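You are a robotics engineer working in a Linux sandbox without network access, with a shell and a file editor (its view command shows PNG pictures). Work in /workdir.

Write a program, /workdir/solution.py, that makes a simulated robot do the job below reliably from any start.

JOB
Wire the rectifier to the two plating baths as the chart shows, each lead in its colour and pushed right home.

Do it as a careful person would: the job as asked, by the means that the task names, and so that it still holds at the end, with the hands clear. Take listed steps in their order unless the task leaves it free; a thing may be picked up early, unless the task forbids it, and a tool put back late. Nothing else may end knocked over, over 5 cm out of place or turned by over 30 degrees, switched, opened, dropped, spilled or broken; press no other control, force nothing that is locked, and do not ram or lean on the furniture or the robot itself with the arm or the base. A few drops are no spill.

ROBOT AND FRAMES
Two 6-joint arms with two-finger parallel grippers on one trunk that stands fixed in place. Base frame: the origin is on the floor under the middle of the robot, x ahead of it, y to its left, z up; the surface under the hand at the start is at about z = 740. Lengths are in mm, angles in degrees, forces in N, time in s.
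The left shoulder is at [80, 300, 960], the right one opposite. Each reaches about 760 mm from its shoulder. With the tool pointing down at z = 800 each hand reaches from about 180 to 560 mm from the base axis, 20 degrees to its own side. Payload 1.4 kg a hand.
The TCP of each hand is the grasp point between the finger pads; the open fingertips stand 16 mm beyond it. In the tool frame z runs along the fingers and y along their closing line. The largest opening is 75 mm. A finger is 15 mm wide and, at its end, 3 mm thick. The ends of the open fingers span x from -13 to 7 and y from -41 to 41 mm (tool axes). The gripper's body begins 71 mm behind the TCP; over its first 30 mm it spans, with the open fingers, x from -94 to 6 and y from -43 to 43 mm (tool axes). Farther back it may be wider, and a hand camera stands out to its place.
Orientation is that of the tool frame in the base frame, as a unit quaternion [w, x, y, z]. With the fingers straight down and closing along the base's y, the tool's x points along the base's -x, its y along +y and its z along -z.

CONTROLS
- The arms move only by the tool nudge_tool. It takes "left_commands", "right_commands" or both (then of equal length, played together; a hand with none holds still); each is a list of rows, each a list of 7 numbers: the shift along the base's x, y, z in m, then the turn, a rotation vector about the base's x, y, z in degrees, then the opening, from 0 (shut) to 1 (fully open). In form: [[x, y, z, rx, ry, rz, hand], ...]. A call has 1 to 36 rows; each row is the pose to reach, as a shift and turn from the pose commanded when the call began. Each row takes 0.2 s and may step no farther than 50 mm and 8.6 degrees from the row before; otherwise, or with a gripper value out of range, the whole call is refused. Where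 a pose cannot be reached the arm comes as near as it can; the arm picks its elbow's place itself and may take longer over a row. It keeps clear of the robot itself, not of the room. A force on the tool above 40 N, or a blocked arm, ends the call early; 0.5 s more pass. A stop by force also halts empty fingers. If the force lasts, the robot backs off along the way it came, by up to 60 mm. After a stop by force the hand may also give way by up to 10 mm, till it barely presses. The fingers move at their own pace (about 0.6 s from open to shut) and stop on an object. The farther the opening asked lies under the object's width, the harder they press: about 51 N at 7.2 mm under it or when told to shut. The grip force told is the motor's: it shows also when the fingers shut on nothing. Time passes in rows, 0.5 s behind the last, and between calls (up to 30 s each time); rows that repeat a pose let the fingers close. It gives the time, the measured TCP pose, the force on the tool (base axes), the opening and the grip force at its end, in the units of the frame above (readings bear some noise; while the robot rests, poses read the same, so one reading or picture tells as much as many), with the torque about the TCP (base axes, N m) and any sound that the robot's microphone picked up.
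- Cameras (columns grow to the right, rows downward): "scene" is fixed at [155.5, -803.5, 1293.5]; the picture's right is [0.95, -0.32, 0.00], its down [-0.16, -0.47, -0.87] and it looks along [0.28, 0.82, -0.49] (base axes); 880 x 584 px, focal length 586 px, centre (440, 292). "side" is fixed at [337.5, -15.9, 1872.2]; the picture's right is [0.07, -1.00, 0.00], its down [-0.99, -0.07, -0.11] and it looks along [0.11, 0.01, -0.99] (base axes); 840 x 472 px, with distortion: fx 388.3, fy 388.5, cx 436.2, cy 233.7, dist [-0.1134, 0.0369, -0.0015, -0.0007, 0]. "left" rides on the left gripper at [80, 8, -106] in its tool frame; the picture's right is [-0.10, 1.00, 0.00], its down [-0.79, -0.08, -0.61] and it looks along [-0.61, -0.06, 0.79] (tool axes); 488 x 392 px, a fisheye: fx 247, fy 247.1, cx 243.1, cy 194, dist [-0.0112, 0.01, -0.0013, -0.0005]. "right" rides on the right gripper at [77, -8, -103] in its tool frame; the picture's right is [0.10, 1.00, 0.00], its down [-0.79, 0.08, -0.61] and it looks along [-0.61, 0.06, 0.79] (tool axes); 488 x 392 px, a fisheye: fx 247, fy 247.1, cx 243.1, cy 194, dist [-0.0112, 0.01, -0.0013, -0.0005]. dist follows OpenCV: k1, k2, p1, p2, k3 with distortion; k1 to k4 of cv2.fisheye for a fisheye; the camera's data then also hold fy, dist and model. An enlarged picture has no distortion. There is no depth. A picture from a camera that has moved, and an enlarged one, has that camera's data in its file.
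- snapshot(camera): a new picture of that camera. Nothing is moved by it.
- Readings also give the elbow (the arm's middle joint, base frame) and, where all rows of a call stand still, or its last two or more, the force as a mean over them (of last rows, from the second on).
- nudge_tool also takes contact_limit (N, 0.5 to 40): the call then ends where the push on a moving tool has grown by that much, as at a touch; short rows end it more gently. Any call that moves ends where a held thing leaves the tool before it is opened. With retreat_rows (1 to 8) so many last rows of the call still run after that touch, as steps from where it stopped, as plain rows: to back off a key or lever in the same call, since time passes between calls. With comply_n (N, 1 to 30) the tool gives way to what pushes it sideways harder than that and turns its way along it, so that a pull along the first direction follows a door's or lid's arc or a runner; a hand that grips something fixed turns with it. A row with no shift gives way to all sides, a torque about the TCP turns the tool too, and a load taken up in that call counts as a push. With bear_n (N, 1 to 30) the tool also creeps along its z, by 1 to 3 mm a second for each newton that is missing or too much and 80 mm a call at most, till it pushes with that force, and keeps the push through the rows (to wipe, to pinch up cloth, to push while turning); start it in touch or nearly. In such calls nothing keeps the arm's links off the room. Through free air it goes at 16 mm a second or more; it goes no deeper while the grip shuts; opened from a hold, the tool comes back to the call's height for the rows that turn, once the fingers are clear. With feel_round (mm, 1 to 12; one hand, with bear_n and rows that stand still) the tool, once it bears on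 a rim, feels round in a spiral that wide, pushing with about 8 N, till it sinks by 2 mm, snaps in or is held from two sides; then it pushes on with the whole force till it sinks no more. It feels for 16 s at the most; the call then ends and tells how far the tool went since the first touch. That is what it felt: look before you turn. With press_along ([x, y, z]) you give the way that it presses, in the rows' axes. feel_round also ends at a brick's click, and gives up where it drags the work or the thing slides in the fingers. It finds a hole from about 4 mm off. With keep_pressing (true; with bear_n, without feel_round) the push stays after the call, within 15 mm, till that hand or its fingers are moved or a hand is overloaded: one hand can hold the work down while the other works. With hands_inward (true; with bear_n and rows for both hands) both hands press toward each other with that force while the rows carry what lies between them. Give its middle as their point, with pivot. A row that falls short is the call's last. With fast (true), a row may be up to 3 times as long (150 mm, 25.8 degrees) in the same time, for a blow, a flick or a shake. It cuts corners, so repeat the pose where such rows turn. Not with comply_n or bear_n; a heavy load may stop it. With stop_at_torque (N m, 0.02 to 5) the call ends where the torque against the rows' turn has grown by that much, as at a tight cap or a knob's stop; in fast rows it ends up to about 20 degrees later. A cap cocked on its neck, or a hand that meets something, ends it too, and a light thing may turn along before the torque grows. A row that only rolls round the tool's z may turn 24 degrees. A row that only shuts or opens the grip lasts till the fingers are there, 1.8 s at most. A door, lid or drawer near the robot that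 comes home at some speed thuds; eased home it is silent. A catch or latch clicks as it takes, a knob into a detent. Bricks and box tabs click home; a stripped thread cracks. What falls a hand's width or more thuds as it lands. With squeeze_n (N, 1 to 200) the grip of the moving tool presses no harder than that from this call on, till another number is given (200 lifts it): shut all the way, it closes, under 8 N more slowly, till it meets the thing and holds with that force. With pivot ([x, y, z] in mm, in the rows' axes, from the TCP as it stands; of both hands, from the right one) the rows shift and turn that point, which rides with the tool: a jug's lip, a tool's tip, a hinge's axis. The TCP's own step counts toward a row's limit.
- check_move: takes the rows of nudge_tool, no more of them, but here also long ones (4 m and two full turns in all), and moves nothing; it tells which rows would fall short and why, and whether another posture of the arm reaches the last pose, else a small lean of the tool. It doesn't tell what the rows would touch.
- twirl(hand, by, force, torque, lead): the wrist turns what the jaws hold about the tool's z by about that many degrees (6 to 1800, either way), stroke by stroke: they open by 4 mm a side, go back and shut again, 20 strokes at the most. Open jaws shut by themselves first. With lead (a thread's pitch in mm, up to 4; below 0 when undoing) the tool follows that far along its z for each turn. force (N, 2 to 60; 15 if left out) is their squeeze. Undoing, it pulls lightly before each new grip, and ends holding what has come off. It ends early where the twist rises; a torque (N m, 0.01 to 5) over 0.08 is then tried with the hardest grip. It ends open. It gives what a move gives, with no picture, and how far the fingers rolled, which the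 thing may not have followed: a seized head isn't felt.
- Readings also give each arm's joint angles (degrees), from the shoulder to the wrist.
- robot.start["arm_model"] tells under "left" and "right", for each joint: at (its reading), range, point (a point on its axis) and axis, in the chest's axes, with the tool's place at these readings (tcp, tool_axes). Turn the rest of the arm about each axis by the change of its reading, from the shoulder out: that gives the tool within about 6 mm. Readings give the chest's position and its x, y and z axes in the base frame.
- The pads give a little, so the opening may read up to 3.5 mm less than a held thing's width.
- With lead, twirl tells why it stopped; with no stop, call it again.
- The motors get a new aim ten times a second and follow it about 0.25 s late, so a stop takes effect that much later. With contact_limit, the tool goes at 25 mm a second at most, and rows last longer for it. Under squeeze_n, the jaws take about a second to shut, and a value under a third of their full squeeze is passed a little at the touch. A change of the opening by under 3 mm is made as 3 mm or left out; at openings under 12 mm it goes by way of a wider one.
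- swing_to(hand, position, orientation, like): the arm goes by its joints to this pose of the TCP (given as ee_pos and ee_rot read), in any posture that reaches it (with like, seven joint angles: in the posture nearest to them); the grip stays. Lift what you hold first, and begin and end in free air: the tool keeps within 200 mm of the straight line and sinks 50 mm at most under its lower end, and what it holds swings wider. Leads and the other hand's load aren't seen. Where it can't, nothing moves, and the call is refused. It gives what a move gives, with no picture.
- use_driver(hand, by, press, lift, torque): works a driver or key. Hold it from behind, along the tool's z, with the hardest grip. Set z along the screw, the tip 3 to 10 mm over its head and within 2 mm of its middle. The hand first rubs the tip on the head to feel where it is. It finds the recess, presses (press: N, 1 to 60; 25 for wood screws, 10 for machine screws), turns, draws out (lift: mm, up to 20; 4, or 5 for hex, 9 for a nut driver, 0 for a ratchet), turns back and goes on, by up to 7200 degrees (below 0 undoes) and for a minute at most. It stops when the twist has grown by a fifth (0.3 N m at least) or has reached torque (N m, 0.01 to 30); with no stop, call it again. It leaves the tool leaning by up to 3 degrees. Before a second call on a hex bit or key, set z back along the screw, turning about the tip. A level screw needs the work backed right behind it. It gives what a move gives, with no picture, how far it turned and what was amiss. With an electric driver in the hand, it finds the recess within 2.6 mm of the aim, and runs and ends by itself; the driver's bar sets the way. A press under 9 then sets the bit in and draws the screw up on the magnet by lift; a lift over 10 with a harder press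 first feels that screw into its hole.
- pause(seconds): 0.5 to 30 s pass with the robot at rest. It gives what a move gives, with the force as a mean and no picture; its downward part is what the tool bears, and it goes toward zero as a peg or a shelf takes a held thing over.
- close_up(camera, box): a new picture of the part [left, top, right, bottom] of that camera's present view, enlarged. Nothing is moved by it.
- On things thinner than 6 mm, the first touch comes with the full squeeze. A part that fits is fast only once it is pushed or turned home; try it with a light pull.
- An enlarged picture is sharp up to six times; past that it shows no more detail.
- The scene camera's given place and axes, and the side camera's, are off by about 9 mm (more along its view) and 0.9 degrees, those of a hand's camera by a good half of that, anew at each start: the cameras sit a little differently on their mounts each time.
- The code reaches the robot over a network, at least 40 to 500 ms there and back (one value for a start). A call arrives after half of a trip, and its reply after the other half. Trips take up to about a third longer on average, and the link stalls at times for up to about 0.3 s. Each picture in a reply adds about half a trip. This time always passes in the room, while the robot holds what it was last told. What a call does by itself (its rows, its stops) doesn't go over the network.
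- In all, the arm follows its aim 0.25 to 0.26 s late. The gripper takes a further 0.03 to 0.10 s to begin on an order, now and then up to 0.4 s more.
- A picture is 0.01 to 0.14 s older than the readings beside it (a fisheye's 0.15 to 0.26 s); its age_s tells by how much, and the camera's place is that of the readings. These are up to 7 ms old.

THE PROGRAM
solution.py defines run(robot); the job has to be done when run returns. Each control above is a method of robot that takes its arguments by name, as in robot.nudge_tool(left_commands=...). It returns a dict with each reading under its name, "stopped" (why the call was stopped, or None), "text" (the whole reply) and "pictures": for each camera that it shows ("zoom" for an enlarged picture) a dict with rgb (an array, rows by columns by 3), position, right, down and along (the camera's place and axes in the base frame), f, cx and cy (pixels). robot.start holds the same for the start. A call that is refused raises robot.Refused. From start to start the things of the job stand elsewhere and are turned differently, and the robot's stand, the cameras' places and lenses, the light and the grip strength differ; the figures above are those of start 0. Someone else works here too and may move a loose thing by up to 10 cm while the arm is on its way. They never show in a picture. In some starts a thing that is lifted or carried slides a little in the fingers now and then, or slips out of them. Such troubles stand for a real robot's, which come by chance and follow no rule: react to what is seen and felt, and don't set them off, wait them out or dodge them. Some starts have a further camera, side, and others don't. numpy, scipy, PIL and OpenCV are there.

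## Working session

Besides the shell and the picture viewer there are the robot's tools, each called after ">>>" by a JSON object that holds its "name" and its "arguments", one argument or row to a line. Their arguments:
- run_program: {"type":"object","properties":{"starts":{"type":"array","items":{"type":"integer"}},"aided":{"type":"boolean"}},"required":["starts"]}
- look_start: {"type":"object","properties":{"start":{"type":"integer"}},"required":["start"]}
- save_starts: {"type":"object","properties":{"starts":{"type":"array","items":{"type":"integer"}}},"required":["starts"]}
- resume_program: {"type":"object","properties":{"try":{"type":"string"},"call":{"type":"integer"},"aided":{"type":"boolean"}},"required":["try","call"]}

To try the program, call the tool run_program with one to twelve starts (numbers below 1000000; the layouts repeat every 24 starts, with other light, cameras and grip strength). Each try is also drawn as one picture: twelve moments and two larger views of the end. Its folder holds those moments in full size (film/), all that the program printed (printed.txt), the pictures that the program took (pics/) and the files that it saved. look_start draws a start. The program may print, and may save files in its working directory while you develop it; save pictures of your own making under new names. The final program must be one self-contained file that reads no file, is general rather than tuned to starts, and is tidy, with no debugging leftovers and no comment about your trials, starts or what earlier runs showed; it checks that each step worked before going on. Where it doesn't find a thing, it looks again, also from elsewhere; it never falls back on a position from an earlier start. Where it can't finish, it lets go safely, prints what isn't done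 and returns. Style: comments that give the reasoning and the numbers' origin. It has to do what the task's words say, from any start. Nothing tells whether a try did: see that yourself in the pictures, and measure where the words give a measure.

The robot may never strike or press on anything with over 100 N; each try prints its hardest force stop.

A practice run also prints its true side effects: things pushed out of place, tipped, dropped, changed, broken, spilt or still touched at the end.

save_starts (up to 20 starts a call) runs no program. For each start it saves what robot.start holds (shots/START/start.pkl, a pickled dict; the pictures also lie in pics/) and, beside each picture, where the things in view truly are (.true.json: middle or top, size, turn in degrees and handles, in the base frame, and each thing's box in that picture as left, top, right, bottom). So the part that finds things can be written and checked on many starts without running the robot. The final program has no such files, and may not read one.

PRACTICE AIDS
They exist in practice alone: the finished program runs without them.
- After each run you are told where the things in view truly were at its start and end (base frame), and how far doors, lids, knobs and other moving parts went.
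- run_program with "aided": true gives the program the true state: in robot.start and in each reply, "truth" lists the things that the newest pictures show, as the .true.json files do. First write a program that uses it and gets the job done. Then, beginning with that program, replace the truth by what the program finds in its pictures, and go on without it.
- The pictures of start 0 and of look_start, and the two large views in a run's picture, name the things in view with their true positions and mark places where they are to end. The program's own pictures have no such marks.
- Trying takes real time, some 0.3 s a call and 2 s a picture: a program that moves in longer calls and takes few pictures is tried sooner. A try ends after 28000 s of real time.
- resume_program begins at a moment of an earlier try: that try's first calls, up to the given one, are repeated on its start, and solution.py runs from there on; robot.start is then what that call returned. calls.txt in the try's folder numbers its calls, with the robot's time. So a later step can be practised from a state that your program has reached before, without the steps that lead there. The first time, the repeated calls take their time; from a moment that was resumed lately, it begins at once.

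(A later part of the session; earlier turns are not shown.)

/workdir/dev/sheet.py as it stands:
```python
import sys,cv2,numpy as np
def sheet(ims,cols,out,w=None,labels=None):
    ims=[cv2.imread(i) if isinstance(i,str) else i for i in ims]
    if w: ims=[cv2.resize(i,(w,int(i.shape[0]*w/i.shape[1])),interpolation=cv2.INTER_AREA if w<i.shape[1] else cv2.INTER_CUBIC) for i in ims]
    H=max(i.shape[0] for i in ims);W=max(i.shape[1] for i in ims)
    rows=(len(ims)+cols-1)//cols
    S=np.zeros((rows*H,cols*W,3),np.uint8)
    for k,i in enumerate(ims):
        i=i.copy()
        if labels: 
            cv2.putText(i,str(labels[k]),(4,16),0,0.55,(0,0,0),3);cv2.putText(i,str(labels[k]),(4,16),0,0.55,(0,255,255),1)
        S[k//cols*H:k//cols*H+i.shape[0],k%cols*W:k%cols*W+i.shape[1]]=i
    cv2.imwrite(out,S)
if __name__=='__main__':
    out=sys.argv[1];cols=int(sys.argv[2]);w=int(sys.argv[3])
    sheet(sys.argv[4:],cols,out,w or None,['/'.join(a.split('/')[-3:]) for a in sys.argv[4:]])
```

>>> {"name": "run_program", "arguments": {
  "starts": [0],
  "aided": true
}}

```text
start 0: the program ran to its end; ended at 11 s after 11 calls; force stops 0; side effects: none; picture: runs/003_start0/film.png
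truly, at the start (base frame, mm): red lead middle [512.0, 157.0, 743.0]; red plug middle [503.0, 406.0, 746.0], turned 156.0 degrees; red plug middle [505.0, -95.0, 746.0], turned -1.0 degrees; black lead middle [378.0, 120.0, 742.0]; black plug middle [388.0, 352.0, 746.0], turned 152.0 degrees; black plug middle [337.0, -119.0, 746.0], turned 95.0 degrees; yellow lead middle [501.0, 70.0, 743.0]; yellow plug middle [483.0, 312.0, 746.0], turned -31.0 degrees; yellow plug middle [484.0, -179.0, 746.0], turned 113.0 degrees; black lead middle [316.0, -136.0, 742.0]; black plug middle [289.0, 115.0, 746.0], turned 88.0 degrees; black plug middle [342.0, -387.0, 746.0], turned 78.0 degrees; red lead middle [383.0, 16.0, 743.0]; red plug middle [299.0, 231.0, 746.0], turned 28.0 degrees; red plug middle [342.0, -223.0, 746.0], turned 71.0 degrees
truly, at the end (base frame, mm): red lead middle [512.0, 157.0, 743.0]; red plug middle [503.0, 406.0, 746.0], turned 156.0 degrees; red plug middle [505.0, -95.0, 746.0], turned -1.0 degrees; black lead middle [378.0, 120.0, 742.0]; black plug middle [388.0, 352.0, 746.0], turned 152.0 degrees; black plug middle [337.0, -119.0, 746.0], turned 95.0 degrees; yellow lead middle [501.0, 70.0, 743.0]; yellow plug middle [483.0, 312.0, 746.0], turned -31.0 degrees; yellow plug middle [484.0, -179.0, 746.0], turned 113.0 degrees; black lead middle [316.0, -136.0, 742.0]; black plug middle [289.0, 115.0, 746.0], turned 88.0 degrees; black plug middle [342.0, -387.0, 746.0], turned 78.0 degrees; red lead middle [383.0, 16.0, 743.0]; red plug middle [299.0, 231.0, 746.0], turned 28.0 degrees; red plug middle [342.0, -223.0, 746.0], turned 71.0 degrees
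, 'rgb': (488, 488, 3)}
close_up wall 0.5 t None ['zoom'] <class 'dict'> None None None
{'position': array([ 258.7,  210.2, 1086. ]), 'right': array([ 0.1027,  0.9946, -0.0141]), 'down': array([ 0.7942, -0.0734,  0.6031]), 'along': array([ 0.5988, -0.0731, -0.7976]), 'f': 1820.5, 'cx': 267.2, 'cy': 123.2, 'age_s': 0.209, 'rgb': (488, 488, 3)}
close_up wall 0.6 t None ['zoom'] <class 'dict'> None None None
{'position': array([ 258.7,  210.2, 1086. ]), 'right': array([ 0.1027,  0.9946, -0.0141]), 'down': array([ 0.7942, -0.0734,  0.6031]), 'along': array([ 0.5989, -0.0731, -0.7975]), 'f': 113.8, 'cx': 243.8, 'cy': 243.8, 'age_s': 0.194, 'rgb': (488, 488, 3)}
close_up wall 0.6 t None ['zoom'] <class 'dict'> None None None
{'position': array([ 155.5, -803.5, 1293.5]), 'right': array([ 0.9466, -0.3224,  0.    ]), 'down': array([-0.1586, -0.4657, -0.8706]), 'along': array([ 0.2806,  0.8241, -0.492 ]), 'f': 4274.7, 'cx': 148.0, 'cy': -1372.4, 'age_s': 0.013, 'rgb': (584, 880, 3)}
close_up wall 0.7 t None ['zoom'] <class 'dict'> None None None
{'position': array([ 155.5, -803.5, 1293.5]), 'right': array([ 0.9466, -0.3224,  0.    ]), 'down': array([-0.1586, -0.4657, -0.8706]), 'along': array([ 0.2806,  0.8241, -0.492 ]), 'f': 1367.9, 'cx': 416.6, 'cy': 565.3, 'age_s': 0.018, 'rgb': (584, 880, 3)}
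pause wall 2.0 t 9.0 [] <class 'dict'> [337.5, 201.3, 979.7] [334.5, -204.1, 977.0] None
t: 9.0
left_ee_pos: [337.5, 201.3, 979.7]
left_ee_rot: [-0.005, 0.002, 1.0, -0.006]
left_wrist_force: [-0.1, -0.3, -1.0]
left_mean force: [1.03, 0.15, -1.3]
left_wrist_torque: [-0.04, 0.01, -0.04]
left_grip_width: 75.1
left_grasp_force: 0.0
left_joint angles: [16.6, 14.4, 0.0, 88.5, 77.4, 89.1, 16.4]
left_elbow: [142.2, 275.0, 1215.7]
right_ee_pos: [334.5, -204.1, 977.0]
right_ee_rot: [-0.007, -0.003, 1.0, -0.004]
right_wrist_force: [-0.5, 0.1, -0.8]
right_mean force: [0.18, -0.1, -1.73]
right_wrist_torque: [0.0, -0.01, 0.09]
right_grip_width: 75.1
right_grasp_force: 0.0
right_joint angles: [16.9, 14.0, 0.0, 89.6, 77.2, 90.2, 16.6]
right_elbow: [140.2, -276.1, 1216.0]
chest position: [-0.0, -0.1, 959.9]
chest axes: [[1.0, 0.0, 0.0], [0.0, 1.0, 0.0], [0.0, 0.0, 1.0]]
check_move wall 0.3 t None [] <class 'dict'> None None None
left hand would fall short: row 1 (row 1: joint 4 at its end (1 is at the shoulder); short by 406.0 mm and 0.0 degrees; no clear posture reaches the last pose from here)
nudge_tool wall 0.6 t 10.7 [] <class 'dict'> [337.1, 201.5, 980.0] [334.5, -204.1, 977.1] None
```

```bash
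cd /workdir; ls -R runs | head -50; cut -c1-420 runs/003_start0/printed.txt | grep -v '^left_\|^right_\|^chest' | head -22; cat runs/003_start0/calls.txt | cut -c1-200
```

```text
runs:
003_start0

runs/003_start0:
calls.txt
film
film.png
log.pkl
pics
printed.txt
solution.py

runs/003_start0/film:
00_0s.png
01_0s.png
02_0s.png
03_9s.png
04_9s.png
05_9s.png
06_9s.png
07_9s.png
08_9s.png
09_11s.png
10_11s.png
11_11s.png

runs/003_start0/pics:
000_left.json
000_left.png
000_right.json
000_right.png
000_scene.json
000_scene.png
000_side.json
000_side.png
002_left.json
002_left.png
003_zoom.json
003_zoom.png
004_zoom.json
004_zoom.png
005_zoom.json
005_zoom.png
006_zoom.json
006_zoom.png
007_zoom.json
007_zoom.png
008_zoom.json
008_zoom.png
/workdir/runs/003_start0 ['.link', 'solution.py', 'printed.txt', 'pics'] True
['stopped', 'text', 't', 'left_ee_pos', 'left_ee_rot', 'left_wrist_force', 'left_wrist_torque', 'left_grip_width', 'left_grasp_force', 'left_joint angles', 'left_elbow', 'right_ee_pos', 'right_ee_rot', 'right_wrist_force', 'right_wrist_torque', 'right_grip_width', 'right_grasp_force', 'right_joint angles', 'right_elbow', 'chest position', 'chest axes', 'truth', 'pictures', 'arm_model'] [{'name': 'red lead', 'centre':
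nudge_tool wall 0.6 t 1.4 [] <class 'dict'> [337.3, 201.6, 979.3] [334.1, -204.4, 976.6] None
t: 1.4
left joints allow a turn about the tool's z of: [140.0, -100.0]
right joints allow a turn about the tool's z of: [100.0, -140.0]
['stopped', 'text', 't', 'left_ee_pos', 'left_ee_rot', 'left_wrist_force', 'left_wrist_torque', 'left_grip_width', 'left_grasp_force', 'left_joint angles', 'left_elbow', 'right_ee_pos', 'right_ee_rot', 'right_wrist_force', 'right_wrist_torque', 'right_grip_width', 'right_grasp_force', 'right_joint angles', 'right_elbow', "left joints allow a turn about the tool's z of", "right joints allow a turn about the tool's z o
snapshot wall 0.7 t None ['left'] <class 'dict'> None None None
taken
close_up wall 0.6 t None ['zoom'] <class 'dict'> None None None
2.21 times; it has an f, cx and cy of its own
{'position': array([ 258.7,  210.2, 1086. ]), 'right': array([ 0.1026,  0.9946, -0.0141]), 'down': array([ 0.7943, -0.0734,  0.603 ]), 'along': array([ 0.5988, -0.0731, -0.7977]), 'f': 546.1, 'cx': 244.1, 'cy': 243.8, 'age_s': 0.211, 'rgb': (488, 488, 3)}
close_up wall 0.5 t None ['zoom'] <class 'dict'> None None None
{'position': array([ 258.7,  210.2, 1086. ]), 'right': array([ 0.1027,  0.9946, -0.0141]), 'down': array([ 0.7943, -0.0734,  0.603 ]), 'along': array([ 0.5988, -0.0731, -0.7976]), 'f': 879.2, 'cx': 968.4, 'cy': 166.8, 'age_s': 0.205, 'rgb': (488, 488, 3)}
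close_up wall 0.5 t None ['zoom'] <class 'dict'> None None None
{'position': array([ 258.7,  210.2, 1086. ]), 'right': array([ 0.1027,  0.9946, -0.0141]), 'down': array([ 0.7942, -0.0734,  0.6031]), 'along': array([ 0.5988, -0.0731, -0.7976]), 'f': 1820.5, 'cx': 267.2, 'cy': 123.2, 'age_s': 0.209, 'rgb': (488, 488, 3)}
close_up wall 0.6 t None ['zoom'] <class 'dict'> None None None
{'position': array([ 258.7,  210.2, 1086. ]), 'right': array([ 0.1027,  0.9946, -0.0141]), 'down': array([ 0.7942, -0.0734,  0.6031]), 'along': array([ 0.5989, -0.0731, -0.7975]), 'f': 113.8, 'cx': 243.8, 'cy': 243.8, 'age_s': 0.194, 'rgb': (488, 488, 3)}
close_up wall 0.6 t None ['zoom'] <class 'dict'> None None None
{'position': array([ 155.5, -803.5, 1293.5]), 'right': array([ 0.9466, -0.3224,  0.    ]), 'down': array([-0.1586, -0.4657, -0.8706]), 'along': array([ 0.2806,  0.8241, -0.492 ]), 'f': 4274.7, 'cx': 148.0, 'cy': -1372.4, 'age_s': 0.013, 'rgb': (584, 880, 3)}
close_up wall 0.7 t None ['zoom'] <class 'dict'> None None None
{'position': array([ 155.5, -803.5, 1293.5]), 'right': array([ 0.9466, -0.3224,  0.    ]), 'down': array([-0.1586, -0.4657, -0.8706]), 'along': array([ 0.2806,  0.8241, -0.492 ]), 'f': 1367.9, 'cx': 416.6, 'cy': 565.3, 'age_s': 0.018, 'rgb': (584, 880, 3)}
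1 1.4 s nudge_tool
2 1.6 s snapshot
3 1.9 s close_up
4 2.2 s close_up
5 2.5 s close_up
6 2.7 s close_up
7 3.0 s close_up
8 3.2 s close_up
9 9.0 s pause
10 9.2 s check_move
11 10.7 s nudge_tool
```

```bash
cd /workdir && R=runs/003_start0/pics; python3 dev/sheet.py v/a.png 2 640 $R/003_zoom.png $R/004_zoom.png $R/007_zoom.png $R/008_zoom.png
```

```text
(no output)
```

View /workdir/v/a.png

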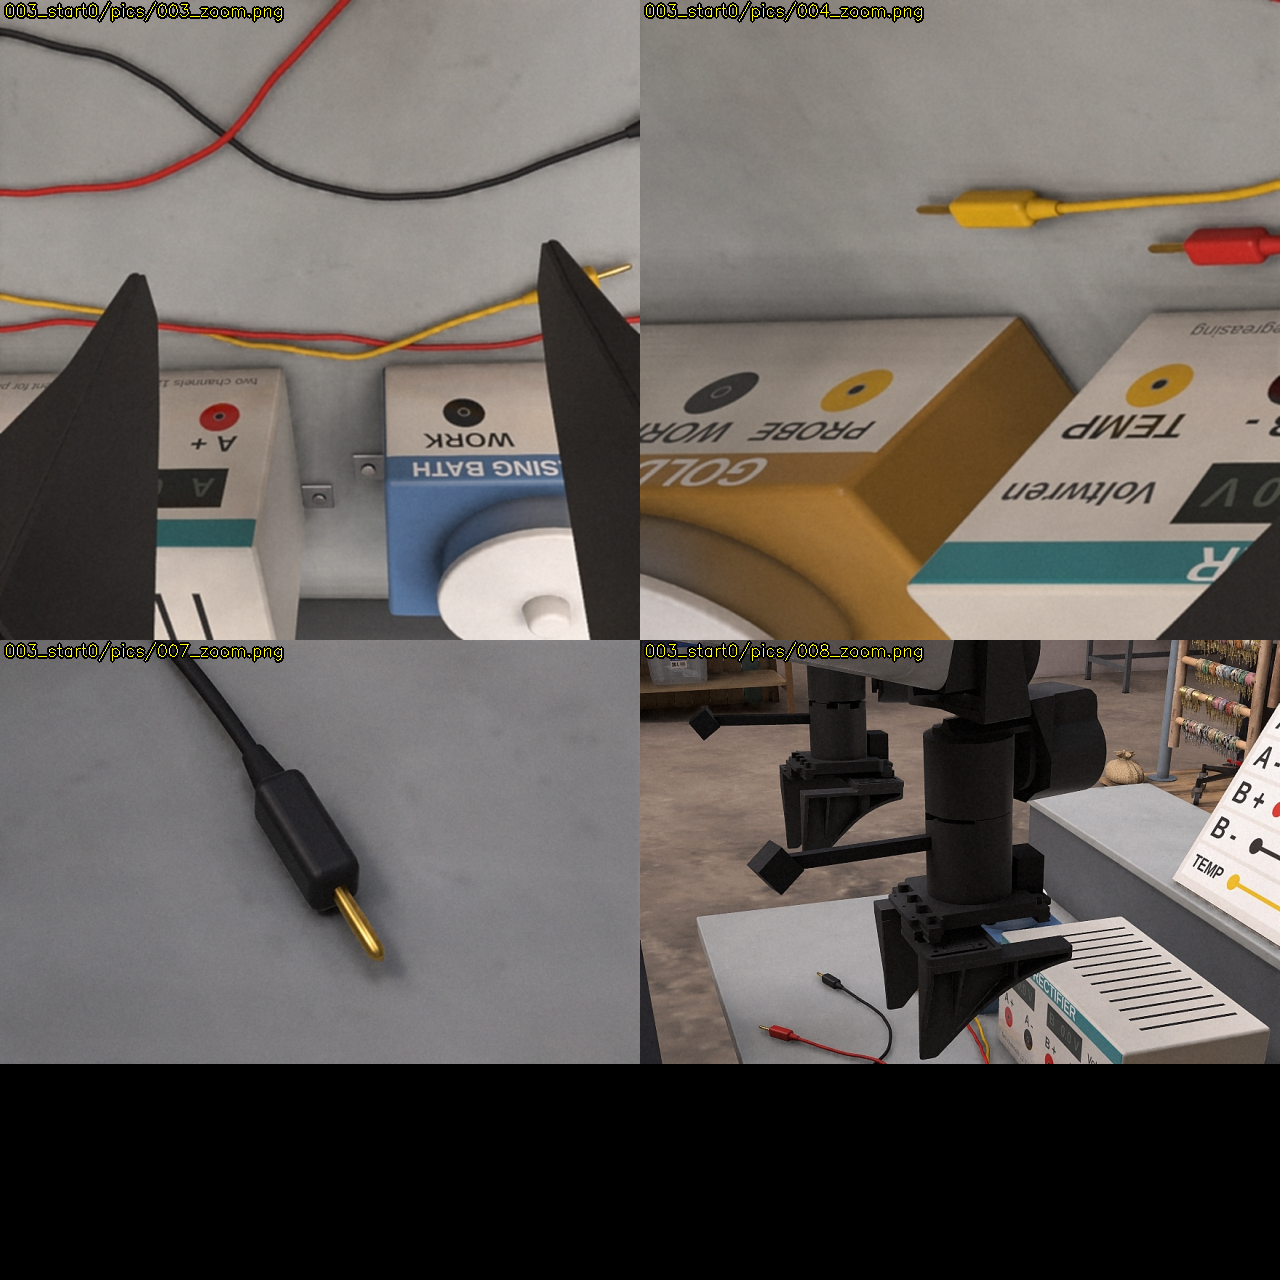

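```bash
cd /workdir && cat > dev/lib0.py <<'E'
import numpy as np, cv2, pickle, json
from scipy.spatial.transform import Rotation as Rot
def rot(v): return cv2.Rodrigues(np.asarray(v,float))[0]
def rotvec(R): return Rot.from_matrix(R).as_rotvec()
def quat(q): return Rot.from_quat([q[1],q[2],q[3],q[0]]).as_matrix()
def unit(v): v=np.asarray(v,float); return v/np.linalg.norm(v,axis=-1,keepdims=True)
DOWN=np.diag([-1.,1,-1])
def attitude(heading,tilt,roll=0):
    return rot([0,0,np.radians(heading)])@rot([np.radians(roll),0,0])@rot([0,-np.radians(tilt),0])@DOWN
K=[0,1,3,4,5,6]
class Chain:
    def __init__(s,start,hand):
        m=start['arm_model'][hand]; c=np.array(start['chest position'])
        s.q0=np.radians(m['at'])[K]; s.pt=np.array(m['point'])[K]+c; s.ax=unit(np.array(m['axis'])[K])
        s.rng=np.radians(m['range'])[K]; s.tcp=np.array(m['tcp'])+c
        s.R0=Rot.from_matrix(np.array(m['tool_axes']).T).as_matrix()
    def fk(s,q,full=False):
        R=np.eye(3);t=np.zeros(3);P=[];A=[]
        for i in range(6):
            P.append(R@s.pt[i]+t);A.append(R@s.ax[i])
            Ri=rot(s.ax[i]*(q[i]-s.q0[i])); t=t+R@(s.pt[i]-Ri@s.pt[i]); R=R@Ri
        p=R@s.tcp+t
        if full: return p,R@s.R0,np.array(P),np.array(A)
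        return p,R@s.R0
    def jac(s,q):
        p,R,P,A=s.fk(q,True); return np.vstack([np.cross(A,p-P).T,A.T])
    def ik(s,p,R,q=None):
        q=np.radians([0,27,93,60,90,0]) if q is None else q.copy()
        for it in range(60):
            p1,R1,P,A=s.fk(q,True)
            e=np.r_[(p-p1)/300,rotvec(R@R1.T)]
            if np.abs(e).max()<1e-4: break
            J=np.vstack([np.cross(A,p1-P).T/300,A.T])
            d=np.linalg.solve(J.T@J+1e-3*np.eye(6),J.T@e); q=q+d*min(1,0.4/np.abs(d).max())
        m=np.degrees(np.minimum(q-s.rng[:,0],s.rng[:,1]-q).min())
        return q,(m if np.abs(e).max()<2e-3 else -99)
class Cam:
    def __init__(s,d):
        s.d=d; s.rgb=d.get('rgb'); s.p=np.array(d['position'],float)
        s.R=Rot.from_matrix(np.array([d['right'],d['down'],d['along']],float).T).as_matrix()
        s.f=np.array([d['f'],d.get('fy',d['f'])]); s.c=np.array([d['cx'],d['cy']]); s.model=d.get('model'); s.k=np.array(d.get('dist',[0]*4))
    def pix(s,X):
        X=np.asarray(X,float)
        if s.model=='fisheye':
            r=np.hypot(X[...,0],X[...,1])+1e-12; t=np.arctan2(r,X[...,2]); k=s.k
            return X[...,:2]*(t*(1+k[0]*t**2+k[1]*t**4+k[2]*t**6+k[3]*t**8)/r)[...,None]*s.f+s.c
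        x=X[...,:2]/X[...,2:]
        if s.model=='radial':
            k=s.k;r2=(x**2).sum(-1);a,b=x[...,0],x[...,1];g=1+k[0]*r2+k[1]*r2**2+k[4]*r2**3
            x=np.stack([a*g+2*k[2]*a*b+k[3]*(r2+2*a*a),b*g+k[2]*(r2+2*b*b)+2*k[3]*a*b],-1)
        return x*s.f+s.c
    def proj(s,P): return s.pix((np.asarray(P,float)-s.p)@s.R)
    def dirs(s,uv):
        x=(np.asarray(uv,float)-s.c)/s.f
        if s.model=='fisheye':
            r=np.hypot(x[...,0],x[...,1])+1e-12;t=r.copy();k=s.k
            for _ in range(6): t=r/(1+k[0]*t**2+k[1]*t**4+k[2]*t**6+k[3]*t**8)
            return np.concatenate([x*(np.sin(t)/r)[...,None],np.cos(t)[...,None]],-1)
        return unit(np.concatenate([x,np.ones_like(x[...,:1])],-1))
    def ray(s,uv): return s.dirs(uv)@s.R.T
class Rob:
    def __init__(s,robot):
        s.r=robot; s.last=robot.start; s.log=[('start',{},dict(robot.start),None)]; s.grip={'left':1,'right':1}
        s.ch={h:Chain(robot.start,h) for h in s.grip} if 'arm_model' in robot.start else None
    def call(s,name,**k):
        r=getattr(s.r,name)(**k)
        if 'left_ee_pos' in r: s.last=r
        s.log.append((name,k,dict(r),{a:b for a,b in s.last.items() if a not in('pictures','truth','text')})); return r
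    def pose(s,h): return np.array(s.last[h+'_ee_pos']),quat(s.last[h+'_ee_rot'])
    def q(s,h): return np.radians(s.last[h+'_joint angles'])[K]
    def shift(s,h,d,w=(0,0,0),grip=None,step=30,hold=0,**k):
        d=np.asarray(d,float);w=np.asarray(w,float)
        if grip is not None: s.grip[h]=grip
        n=int(max(1,np.ceil(np.linalg.norm(d)/step),np.ceil(np.linalg.norm(w)/7)))
        rows=[[*(d*min(i,n)/n/1000),*(w*min(i,n)/n),s.grip[h]] for i in range(1,n+1+hold)]
        return s.call('nudge_tool',**{h+'_commands':[[float(x) for x in r] for r in rows]},**k)
    def goto(s,h,p,R,**k):
        p0,R0=s.pose(h); return s.shift(h,np.asarray(p)-p0,np.degrees(rotvec(R@R0.T)),**k)
    def snap(s,c): return Cam(s.call('snapshot',camera=c)['pictures'][c])
    def zoom(s,c,uv,half): return Cam(s.call('close_up',camera=c,box=[int(round(x)) for x in (uv[0]-half,uv[1]-half,uv[0]+half,uv[1]+half)])['pictures']['zoom'])
    def save(s): pickle.dump(s.log,open('log.pkl','wb'))
E
python3 - <<'E'
import sys;sys.path.insert(0,'/workdir/dev')
from lib0 import *
np.set_printoptions(precision=1,suppress=True,linewidth=200)
st=pickle.load(open('/workdir/shots/0/start.pkl','rb'))
ch={h:Chain(st,h) for h in('left','right')}
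log=pickle.load(open('/workdir/runs/003_start0/log.pkl','rb'))
r=log[0][2]
for h in ch:
    p,R=ch[h].fk(np.radians(r[h+'_joint angles'])[K]); print(p-r[h+'_ee_pos'],np.degrees(rotvec(R@quat(r[h+'_ee_rot']).T)))
print('insert margin left arm: x rows, y cols')
ys=range(-400,501,100)
for tilt in(30,40):
  for x in(450,500,550,600):
    print(tilt,x,np.array([ch['left'].ik(np.array([x,y,790.]),attitude(0,tilt))[1] for y in ys]))
for hd in (-150,-120,-90,-60,0,60,90,120,140):
  print('pick heading',hd)
  for x in(230,330,430,530):
    print('  ',x,np.array([ch['left'].ik(np.array([x,y,755.]),attitude(hd,35))[1] for y in ys]).round())
E
```

```text
[ 0.2 -0.  -0.6] [-0.   0.  -0.1]
[ 0.   0.1 -0.4] [-0. -0. -0.]
insert margin left arm: x rows, y cols
30 450 [-99.  -99.  -99.   44.7  64.3  66.9  54.8  50.7  54.8  67. ]
30 500 [-99.  -99.  -99.  -99.   58.6  71.4  68.5  64.6  68.6  71.4]
30 550 [-99.  -99.  -99.  -99.   49.2  64.3  72.   74.6  72.   64.3]
30 600 [-99.  -99.  -99.  -99.  -99.   53.3  63.1  65.8  63.1  53.3]
40 450 [-99.  -99.  -99.   57.7  61.8  56.5  44.1  39.8  44.1  56.5]
40 500 [-99.  -99.  -99.   49.4  64.   68.6  56.8  52.9  56.9  68.7]
40 550 [-99.  -99.  -99.  -99.   61.6  71.9  71.   67.1  71.   71.8]
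40 600 [-99.  -99.  -99.  -99.   45.3  63.5  70.   72.   69.9  63.5]
pick heading -150
   230 [-99. -99.  28.  27.  17.   1. -20. -43. -62. -75.]
   330 [-99. -99. -99.  15.   4.  -9. -25. -41. -55. -67.]
   430 [-99. -99. -99. -99.  -4. -16. -28. -40. -51. -61.]
   530 [-99 -99 -99 -99 -99 -99 -99 -99 -99 -99]
pick heading -120
   230 [-99. -99.  60.  58.  47.  33.   8. -22. -43. -55.]
   330 [-99. -99.  41.  51.  40.  24.   3. -17. -34. -45.]
   430 [-99. -99. -99.  30.  30.  16.   1. -15. -28. -39.]
   530 [-99. -99. -99. -99. -99.   5.  -1. -13. -99. -99.]
pick heading -90
   230 [-99.  35.  67.  58.  36.  20.  14.   5. -21. -34.]
   330 [-99. -99.  57.  67.  55.  42.  38.  13.  -8. -22.]
   430 [-99. -99. -99.  59.  59.  53.  36.  17.   0. -13.]
   530 [-99. -99. -99. -99.  46.  48.  34.  19.   5. -99.]
pick heading -60
   230 [-99.  36.  67.  56.  33.  13.   3.   9.   7.  -8.]
   330 [-99. -99.  60.  70.  48.  33.  26.  30.  25.   8.]
   430 [-99. -99.  40.  64.  70.  57.  51.  54.  35.  20.]
   530 [-99. -99. -99.  39.  60.  66.  60.  56.  41.  28.]
pick heading 0
   230 [-99. -99.  38.  47.  48.  24.   3.  -8.   3.  24.]
   330 [-99. -99.  37.  58.  58.  36.  21.  15.  21.  36.]
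   430 [-99. -99. -99.  58.  65.  56.  43.  39.  43.  56.]
   530 [-99. -99. -99. -99.  59.  69.  70.  66.  70.  69.]
pick heading 60
   230 [-99. -99. -99. -20. -16.  -8.   7.   9.   3.  14.]
   330 [-99. -99. -99. -99.  -2.   8.  25.  30.  26.  33.]
   430 [-99. -99. -99. -99.   9.  20.  35.  54.  51.  57.]
   530 [-99. -99. -99. -99. -99.  28.  41.  56.  60.  66.]
pick heading 90
   230 [-99. -99. -99. -45. -41. -34. -21.   5.  14.  20.]
   330 [-99. -99. -99. -99. -30. -22.  -8.  13.  38.  42.]
   430 [-99. -99. -99. -99. -99. -13.   0.  17.  36.  53.]
   530 [-99. -99. -99. -99. -99. -99.   6.  19.  34.  48.]
pick heading 120
   230 [-99. -99. -99. -67. -62. -55. -43. -22.   8.  33.]
   330 [-99. -99. -99. -99. -53. -45. -34. -17.   3.  24.]
   430 [-99. -99. -99. -99. -99. -39. -28. -15.   1.  16.]
   530 [-99. -99. -99. -99. -99. -99. -99. -13.  -1.   5.]
pick heading 140
   230 [-99. -99. -99. -82. -76. -68. -56. -37. -11.  12.]
   330 [-99. -99. -99. -99. -68. -60. -48. -34. -17.   1.]
   430 [-99. -99. -99. -99. -99. -54. -44. -32. -19.  -6.]
   530 [-99 -99 -99 -99 -99 -99 -99 -99 -99 -99]
```

```bash
cd /workdir && cat > solution.py <<'E'
import sys; sys.path.insert(0,'/workdir/dev')
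from lib0 import *
def run(robot):
    R=Rob(robot)
    for h,s in(('left',1),('right',-1)):
        R.goto(h,[310,s*330,1020],attitude(0,0))
    for h,s in(('left',1),('right',-1)):
        poses=[(310,330,1020,0,0,0),(300,150,1020,0,0,0),(330,100,930,0,0,0),(330,100,930,0,20,0),(380,50,880,0,20,0),(380,200,880,0,20,0),(380,350,880,-25,20,0),
               (380,300,860,-40,30,0),(380,100,860,40,30,0),(380,300,830,80,35,0),(300,400,830,90,35,0),(380,300,830,0,35,0),(380,100,830,-70,35,0),(300,-50,830,-90,35,0),(380,0,830,-45,35,0),
               (400,0,830,0,35,0),(400,0,830,0,35,-25),(400,150,830,0,35,0),(400,150,830,0,35,25),(400,300,830,0,35,0),(400,150,830,0,35,0),(400,150,900,0,35,0),(400,150,830,0,35,0),(380,200,880,0,20,0),(310,330,1020,0,0,0)]
        for x,y,z,hd,t,ro in poses:
            p=np.array([x,s*y,z]);A=attitude(s*hd,t,s*ro)
            r=R.goto(h,p,A,hold=1); p1,A1=R.pose(h)
            print(h,p,(p1-p).round(1),np.degrees(rotvec(A1@A.T)).round(1),r['stopped'],r[h+'_wrist_force'])
            R.call('pause',seconds=0.5)
            R.snap(h)
    R.save()
E
```

```text
(no output)
```

>>> {"name": "run_program", "arguments": {
  "starts": [0,7,20],
  "aided": true
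}}

```text
start 0: the program ran to its end; ended at 177 s after 152 calls; force stops 0; side effects: none; picture: runs/004_start0/film.png
truly, at the start (base frame, mm): red lead middle [512.0, 157.0, 743.0]; red plug middle [503.0, 406.0, 746.0], turned 156.0 degrees; red plug middle [505.0, -95.0, 746.0], turned -1.0 degrees; black lead middle [378.0, 120.0, 742.0]; black plug middle [388.0, 352.0, 746.0], turned 152.0 degrees; black plug middle [337.0, -119.0, 746.0], turned 95.0 degrees; yellow lead middle [501.0, 70.0, 743.0]; yellow plug middle [483.0, 312.0, 746.0], turned -31.0 degrees; yellow plug middle [484.0, -179.0, 746.0], turned 113.0 degrees; black lead middle [316.0, -136.0, 742.0]; black plug middle [289.0, 115.0, 746.0], turned 88.0 degrees; black plug middle [342.0, -387.0, 746.0], turned 78.0 degrees; red lead middle [383.0, 16.0, 743.0]; red plug middle [299.0, 231.0, 746.0], turned 28.0 degrees; red plug middle [342.0, -223.0, 746.0], turned 71.0 degrees
truly, at the end (base frame, mm): red lead middle [512.0, 157.0, 743.0]; red plug middle [503.0, 406.0, 746.0], turned 156.0 degrees; red plug middle [505.0, -95.0, 746.0], turned -1.0 degrees; black lead middle [378.0, 120.0, 742.0]; black plug middle [388.0, 352.0, 746.0], turned 152.0 degrees; black plug middle [337.0, -119.0, 746.0], turned 95.0 degrees; yellow lead middle [501.0, 70.0, 743.0]; yellow plug middle [483.0, 312.0, 746.0], turned -31.0 degrees; yellow plug middle [484.0, -179.0, 746.0], turned 113.0 degrees; black lead middle [316.0, -136.0, 742.0]; black plug middle [289.0, 115.0, 746.0], turned 88.0 degrees; black plug middle [342.0, -387.0, 746.0], turned 78.0 degrees; red lead middle [383.0, 16.0, 743.0]; red plug middle [299.0, 231.0, 746.0], turned 28.0 degrees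; red plug middle [342.0, -223.0, 746.0], turned 71.0 degrees
, -1.0]
left [400 150 830] [-2.8  4.5  2.6] [-0.4 -0.3 -0.1] None [-2.3, 2.4, 1.5]
left [400 300 830] [-0.1 -0.8 -2.8] [ 1.   0.3 -0.2] None [3.9, 0.0, -2.6]
left [400 150 830] [-1.   1.5  2.2] [-0.5 -0.6 -0.4] None [-1.9, 1.3, 0.5]
left [400 150 900] [-0.4  1.5 -8.2] [ 0.6  1.2 -0.2] None [1.2, 0.0, -2.7]
left [400 150 830] [ 3.4 -3.1 12.8] [-0.2 -1.1  0.2] None [-0.5, 1.1, 3.4]
left [380 200 880] [ -5.2   0.5 -11.5] [0.7 1.  0.7] None [0.6, -0.5, -3.0]
left [ 310  330 1020] [ 1.9 -0.2  6.3] [-0.5 -0.9 -0.2] None [-3.6, -0.6, -2.6]
right [ 310 -330 1020] [-1.3  0.4 -1.8] [-0.1  0.3  0. ] None [-1.6, 1.3, -2.3]
right [ 300 -150 1020] [-0.1  1.1  4.5] [ 0.7 -0.8  0.8] None [-0.6, -1.5, -0.5]
right [ 330 -100  930] [ 1.9 -1.4  5. ] [ 0.6 -0.2 -0.2] None [0.0, -0.3, 2.1]
right [ 330 -100  930] [-0.3  0.7 -7.4] [-0.5  1.4 -0.1] None [2.9, 2.0, 1.2]
right [380 -50 880] [-4.  -3.5  2. ] [ 0.1 -0.2 -0.3] None [-3.4, -3.9, -0.5]
right [ 380 -200  880] [ 5.6  2.1 -3.1] [-0.4 -0.  -0.6] None [3.5, 1.4, -0.1]
right [ 380 -350  880] [-2.4  0.7  2. ] [ 0.2 -0.5  0.2] None [-2.4, 1.2, -0.3]
right [ 380 -300  860] [ 1.  -2.   0.4] [-0.1  1.  -0.5] None [3.4, -1.1, 0.4]
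right [ 380 -100  860] [-2.   0.   1.8] [-0.6 -0.4  0.9] None [-3.2, -3.3, -0.2]
right [ 380 -300  830] [3.4 4.3 1.7] [0.2 0.3 0.2] None [1.7, 0.9, 0.8]
right [ 300 -400  830] [-1.4 -3.7 -3.5] [-0.6  0.4 -0.4] None [3.1, 0.9, -0.5]
right [ 380 -300  830] [-3.9 -1.  -0.1] [ 0.3  0.4 -0.9] None [-3.2, -0.6, 0.6]
right [ 380 -100  830] [ 2.7 -1.4  2.2] [ 0.3 -0.3 -0.2] None [-3.7, -1.7, 0.5]
right [300  50 830] [0.4 3.  0.2] [ 0.6 -0.1  1.3] None [-1.4, -2.6, -1.6]
right [380   0 830] [-3.6 -1.7 -6.3] [-0.8  1.4  0.3] None [-2.4, -1.7, -0.6]
right [400   0 830] [4.7 1.4 7.4] [ 0.7 -0.7 -0. ] None [-2.4, -4.0, 0.5]
right [400   0 830] [-1.8  0.2 -8.2] [-2.1  0.9 -0.1] None [3.0, 3.3, -0.6]
right [ 400 -150  830] [0.3 4.4 1.4] [ 1.8 -0.5 -0. ] None [2.8, 2.7, -1.0]
right [ 400 -150  830] [ 0.  -4.8  4.3] [ 0.3 -0.2  0.1] None [-3.1, -2.5, -0.4]
right [ 400 -300  830] [-0.8  1.5 -1.9] [-0.7  0.6 -0.4] None [4.8, 0.9, -0.6]
right [ 400 -150  830] [-0.2  0.2  3. ] [ 0.3 -0.7  0.7] None [-3.5, -3.0, 0.5]
right [ 400 -150  900] [-1.4 -0.8 -7.8] [-0.6  1.2  0. ] None [-0.8, -0.1, -3.4]
right [ 400 -150  830] [ 4.2  1.4 10.9] [ 0.9 -1.4 -0.2] None [0.0, 0.1, 1.7]
right [ 380 -200  880] [-3.7 -0.8 -9.9] [-1.1  1.1  0. ] None [-0.5, 0.7, -2.2]
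right [ 310 -330 1020] [0.9 1.4 4.5] [ 0.1 -0.6 -0.3] None [-3.8, 0.8, -2.0]

start 7: the program ran to its end; ended at 173 s after 152 calls; force stops 0; side effects: none; picture: runs/004_start7/film.png
truly, at the start (base frame, mm): red lead middle [409.0, 10.0, 742.0]; red plug middle [450.0, 258.0, 746.0], turned 108.0 degrees; red plug middle [382.0, -240.0, 746.0], turned 77.0 degrees; black lead middle [465.0, 24.0, 743.0]; black plug middle [392.0, 264.0, 746.0], turned -40.0 degrees; black plug middle [521.0, -222.0, 746.0], turned 71.0 degrees; yellow lead middle [430.0, -198.0, 742.0]; yellow plug middle [442.0, 55.0, 746.0], turned 76.0 degrees; yellow plug middle [431.0, -450.0, 746.0], turned 97.0 degrees; black lead middle [277.0, -128.0, 742.0]; black plug middle [280.0, 123.0, 746.0], turned 83.0 degrees; black plug middle [273.0, -380.0, 746.0], turned 71.0 degrees; red lead middle [340.0, -166.0, 742.0]; red plug middle [359.0, 85.0, 746.0], turned 94.0 degrees; red plug middle [321.0, -418.0, 746.0], turned 64.0 degrees
truly, at the end (base frame, mm): red lead middle [409.0, 10.0, 742.0]; red plug middle [450.0, 258.0, 746.0], turned 108.0 degrees; red plug middle [382.0, -240.0, 746.0], turned 77.0 degrees; black lead middle [465.0, 24.0, 743.0]; black plug middle [392.0, 264.0, 746.0], turned -40.0 degrees; black plug middle [521.0, -222.0, 746.0], turned 71.0 degrees; yellow lead middle [430.0, -198.0, 742.0]; yellow plug middle [442.0, 55.0, 746.0], turned 76.0 degrees; yellow plug middle [431.0, -450.0, 746.0], turned 97.0 degrees; black lead middle [277.0, -128.0, 742.0]; black plug middle [280.0, 123.0, 746.0], turned 83.0 degrees; black plug middle [273.0, -380.0, 746.0], turned 71.0 degrees; red lead middle [340.0, -166.0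, 742.0]; red plug middle [359.0, 85.0, 746.0], turned 94.0 degrees; red plug middle [321.0, -418.0, 746.0], turned 64.0 degrees
, -3.0, -1.2]
left [400 150 830] [-3.5  3.5  2.2] [ 0.  -0.2  0.1] None [-3.2, 3.9, 0.1]
left [400 300 830] [ 2.8 -0.2 -4.9] [0.9 0.6 0.3] None [1.0, -0.1, 0.0]
left [400 150 830] [-5.5  0.6  4.7] [-0.3 -0.5 -0.7] None [0.1, 1.0, -1.4]
left [400 150 900] [-0.7 -0.2 -8.8] [0.3 0.9 0.1] None [-1.1, 0.8, -2.7]
left [400 150 830] [ 6.5 -3.1 11.6] [-0.7 -1.1  0.3] None [0.1, -0.9, 1.6]
left [380 200 880] [ -5.9   3.3 -11.8] [0.8 1.1 0.3] None [-2.2, -0.3, -2.7]
left [ 310  330 1020] [ 4.7 -1.7  5.8] [ 0.  -1.1  0.1] None [-3.2, -1.2, -2.5]
right [ 310 -330 1020] [-0.7 -1.1  1.1] [-0.1 -0.1 -0.1] None [-0.8, 0.1, 0.5]
right [ 300 -150 1020] [ 0.3  2.1 -2.7] [ 0.6 -0.1  0.5] None [-2.7, -3.1, -3.2]
right [ 330 -100  930] [ 2.6 -0.1  7.6] [ 0.7 -0.3  0. ] None [-0.5, -0.1, 1.4]
right [ 330 -100  930] [-0.3  0.9 -7.6] [-1.   1.5 -0.2] None [2.6, 1.7, 1.0]
right [380 -50 880] [-2.5 -5.3  1.9] [ 0.  -0.4 -0.1] None [-2.8, -3.4, -0.4]
right [ 380 -200  880] [ 0.7  2.5 -3.4] [-0.6 -0.2 -0.6] None [3.3, 1.8, -1.0]
right [ 380 -350  880] [0.2 1.9 0.9] [ 0.6 -0.9  0.3] None [-3.9, 1.4, -0.7]
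right [ 380 -300  860] [ 1.6 -0.4 -2.2] [ 0.   1.5 -0.5] None [4.1, -0.9, 0.6]
right [ 380 -100  860] [-3.3 -0.2  4.7] [-0.6 -0.   0.9] None [-1.9, -4.3, -0.3]
right [ 380 -300  830] [1.5 3.7 1.1] [0.4 0.2 0.4] None [0.9, 1.0, 1.0]
right [ 300 -400  830] [-0.1 -3.2 -3.5] [-0.8  0.5 -0.8] None [5.0, 1.9, 0.0]
right [ 380 -300  830] [-3.3 -2.1  0.8] [ 0.2  0.6 -0.8] None [-2.5, -0.7, 0.5]
right [ 380 -100  830] [ 4.3 -0.7  2.2] [ 0.2 -0.4  0.1] None [-3.8, -1.1, -0.4]
right [300  50 830] [-0.7  1.2 -0.6] [0.8 0.2 1.1] None [-2.5, -2.7, 0.2]
right [380   0 830] [-3.6 -2.  -4.3] [-0.8  1.1  0.6] None [-4.5, -3.7, -0.7]
right [400   0 830] [2.9 1.7 3.3] [ 0.5 -0.5 -0.3] None [-3.2, -3.6, 1.1]
right [400   0 830] [-0.9  1.  -7.4] [-1.4  0.7 -0.3] None [1.6, 2.8, -2.2]
right [ 400 -150  830] [3.3 3.7 5.3] [ 1.6 -0.7  0.4] None [4.3, 3.7, -0.2]
right [ 400 -150  830] [-2.4 -4.9  1.2] [-0.1  0.1 -0. ] None [-2.6, -4.6, -0.1]
right [ 400 -300  830] [ 0.7  1.2 -1.4] [-0.6  0.6 -0.3] None [2.9, 0.9, -0.6]
right [ 400 -150  830] [-2.3  1.   1.1] [ 0.3 -0.5  0.6] None [-3.1, -1.9, -0.2]
right [ 400 -150  900] [-1.2 -0.1 -7.5] [-0.1  0.8  0.1] None [-0.3, 0.3, -3.0]
right [ 400 -150  830] [ 4.3  1.4 14.6] [ 0.6 -1.3 -0.3] None [2.3, 1.1, 1.9]
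right [ 380 -200  880] [ -5.1  -5.  -11.7] [-0.8  1.1 -0.1] None [3.2, 0.9, -2.0]
right [ 310 -330 1020] [4.2 4.1 4.7] [ 0.1 -0.9 -0.1] None [-2.1, 1.6, -1.4]

start 20: the program ran to its end; ended at 192 s after 152 calls; force stops 0; side effects: none; picture: runs/004_start20/film.png
truly, at the start (base frame, mm): red lead middle [411.0, 117.0, 743.0]; red plug middle [405.0, 368.0, 746.0], turned 62.0 degrees; red plug middle [420.0, -135.0, 746.0], turned -88.0 degrees; black lead middle [253.0, -21.0, 742.0]; black plug middle [239.0, 229.0, 746.0], turned 58.0 degrees; black plug middle [298.0, -267.0, 746.0], turned 56.0 degrees; yellow lead middle [356.0, 8.0, 742.0]; yellow plug middle [365.0, 260.0, 746.0], turned 91.0 degrees; yellow plug middle [321.0, -242.0, 746.0], turned 76.0 degrees; black lead middle [257.0, -119.0, 743.0]; black plug middle [268.0, 132.0, 746.0], turned 42.0 degrees; black plug middle [246.0, -369.0, 746.0], turned -159.0 degrees; red lead middle [389.0, -131.0, 742.0]; red plug middle [445.0, 114.0, 746.0], turned -108.0 degrees; red plug middle [332.0, -376.0, 746.0], turned 14.0 degrees
truly, at the end (base frame, mm): red lead middle [411.0, 117.0, 743.0]; red plug middle [405.0, 368.0, 746.0], turned 62.0 degrees; red plug middle [420.0, -135.0, 746.0], turned -88.0 degrees; black lead middle [253.0, -21.0, 742.0]; black plug middle [239.0, 229.0, 746.0], turned 58.0 degrees; black plug middle [298.0, -267.0, 746.0], turned 56.0 degrees; yellow lead middle [356.0, 8.0, 742.0]; yellow plug middle [365.0, 260.0, 746.0], turned 91.0 degrees; yellow plug middle [321.0, -242.0, 746.0], turned 76.0 degrees; black lead middle [257.0, -119.0, 743.0]; black plug middle [268.0, 132.0, 746.0], turned 42.0 degrees; black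 plug middle [246.0, -369.0, 746.0], turned -159.0 degrees; red lead middle [389.0, -131.0, 742.0]; red plug middle [445.0, 114.0, 746.0], turned -108.0 degrees; red plug middle [332.0, -376.0, 746.0], turned 14.0 degrees
0 150 830] [-0.7  4.3  2.6] [-0.  -0.1  0.2] None [-3.2, 4.9, 0.5]
left [400 300 830] [ 0.2 -0.9 -2.4] [0.6 0.6 0.5] None [2.8, -1.1, -1.1]
left [400 150 830] [-1.   2.9  3.1] [-0.3 -0.6 -0.6] None [-3.5, 2.1, 0.7]
left [400 150 900] [-2.4 -2.3 -6.5] [ 0.4  0.9 -0.4] None [0.6, 1.3, -2.8]
left [400 150 830] [ 5.2 -4.  10.7] [-0.5 -0.7  0.1] None [1.5, -0.4, 2.6]
left [380 200 880] [ -6.5   4.5 -11. ] [1.1 0.5 0.4] None [-1.2, -0.4, -2.3]
left [ 310  330 1020] [ 4.1 -3.2  3.4] [-0.2 -0.7 -0.3] None [-3.4, -1.0, -3.4]
right [ 310 -330 1020] [ 1.6  0.2 -2. ] [-0.2 -0.5  0. ] None [-1.3, 0.0, -1.4]
right [ 300 -150 1020] [11.1  3.5  4.5] [ 1.9 -3.   0.3] None [-3.7, -2.5, -4.0]
right [ 330 -100  930] [-10.3  -4.6   7.4] [-1.1  2.7  0. ] None [0.4, -2.3, 1.1]
right [ 330 -100  930] [-2.9  0.2 -7.6] [-0.6  1.4 -0.5] None [4.3, 2.1, 0.2]
right [380 -50 880] [-2.3 -0.3  4.5] [ 0.4 -0.4  0.3] None [-3.4, -3.1, -0.6]
right [ 380 -200  880] [ 3.2  2.1 -6.5] [-0.2  0.2 -0.6] None [3.7, 1.1, 0.4]
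right [ 380 -350  880] [-2.   0.4  4. ] [ 0.2 -0.7  0.1] None [-2.0, 0.1, 0.3]
right [ 380 -300  860] [ 1.8 -2.7 -1.5] [ 0.1  1.1 -0.4] None [1.4, 0.1, -0.3]
right [ 380 -100  860] [-0.3 -0.2  0.5] [-0.2 -0.2  0.8] None [-3.6, -4.8, 0.2]
right [ 380 -300  830] [ 0.2  3.9 -0.4] [0.1 0.8 0.5] None [-3.6, -0.8, -0.1]
right [ 300 -400  830] [ 1.9 -0.2  0.7] [-0.6  0.2 -0.6] None [4.1, 1.0, -0.8]
right [ 380 -300  830] [-4.6 -3.3 -1.9] [ 0.4  0.4 -0.9] None [-2.8, -0.3, 0.6]
right [ 380 -100  830] [ 4.  -0.1  3.2] [ 0.4 -0.5  0.3] None [-4.6, -1.1, 0.3]
right [300  50 830] [-2.3 -0.4 -0.1] [ 0.5 -0.1  0.6] None [-2.5, -3.5, -0.6]
right [380   0 830] [-2.8  1.1 -1.6] [-0.3  0.8  0.7] None [-2.9, -2.3, 0.2]
right [400   0 830] [ 5.  -0.8  2.5] [ 0.3 -0.3 -0.6] None [-3.4, -5.1, 0.1]
right [400   0 830] [-2.2  0.3 -7.9] [-1.6  0.8  0.2] None [2.3, 2.7, -1.1]
right [ 400 -150  830] [0.4 5.2 4.8] [ 1.9 -0.3  0.4] None [3.3, 2.1, -0.7]
right [ 400 -150  830] [ 1.1 -4.8  1.1] [ 0.7 -0.7 -0.7] None [-2.2, -3.6, 0.4]
right [ 400 -300  830] [ 0.6 -0.9 -1.9] [-1.3  0.3  0.3] None [2.3, 1.2, 0.1]
right [ 400 -150  830] [-1.6  1.   0. ] [ 0.2 -0.7  0.6] None [-3.1, -2.4, -0.6]
right [ 400 -150  900] [-2.8 -1.9 -5.5] [-0.8  1.3  0.2] None [-0.7, -0.1, -3.1]
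right [ 400 -150  830] [ 4.7  3.  10.4] [ 0.8 -1.4 -0.1] None [-1.0, -0.7, 3.3]
right [ 380 -200  880] [ -6.6   1.2 -10.5] [-0.4  1.  -0.9] None [1.4, 1.3, -1.3]
right [ 310 -330 1020] [10.4 -1.6  3.6] [-0.3 -2.1  0.1] None [-3.4, 0.9, -2.7]
```

```bash
cd /workdir; R=runs/004_start0/pics; python3 dev/sheet.py v/a.png 3 0 $R/008_left.png $R/014_left.png $R/017_left.png $R/032_left.png $R/056_left.png $R/131_right.png
```

```text
[ WARN:0@0.007] global loadsave.cpp:275 findDecoder imread_('runs/004_start0/pics/008_left.png'): can't open/read file: check file path/integrity
[ WARN:0@0.007] global loadsave.cpp:275 findDecoder imread_('runs/004_start0/pics/014_left.png'): can't open/read file: check file path/integrity
[ WARN:0@0.007] global loadsave.cpp:275 findDecoder imread_('runs/004_start0/pics/017_left.png'): can't open/read file: check file path/integrity
[ WARN:0@0.007] global loadsave.cpp:275 findDecoder imread_('runs/004_start0/pics/032_left.png'): can't open/read file: check file path/integrity
[ WARN:0@0.012] global loadsave.cpp:275 findDecoder imread_('runs/004_start0/pics/131_right.png'): can't open/read file: check file path/integrity
Traceback (most recent call last):
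  File "/workdir/dev/sheet.py", line 16, in <module>
    sheet(sys.argv[4:],cols,out,w or None,['/'.join(a.split('/')[-3:]) for a in sys.argv[4:]])
    ~~~~~^^^^^^^^^^^^^^^^^^^^^^^^^^^^^^^^^^^^^^^^^^^^^^^^^^^^^^^^^^^^^^^^^^^^^^^^^^^^^^^^^^^^^
  File "/workdir/dev/sheet.py", line 5, in sheet
    H=max(i.shape[0] for i in ims);W=max(i.shape[1] for i in ims)
  File "/workdir/dev/sheet.py", line 5, in <genexpr>
    H=max(i.shape[0] for i in ims);W=max(i.shape[1] for i in ims)
          ^^^^^^^
AttributeError: 'NoneType' object has no attribute 'shape'
```

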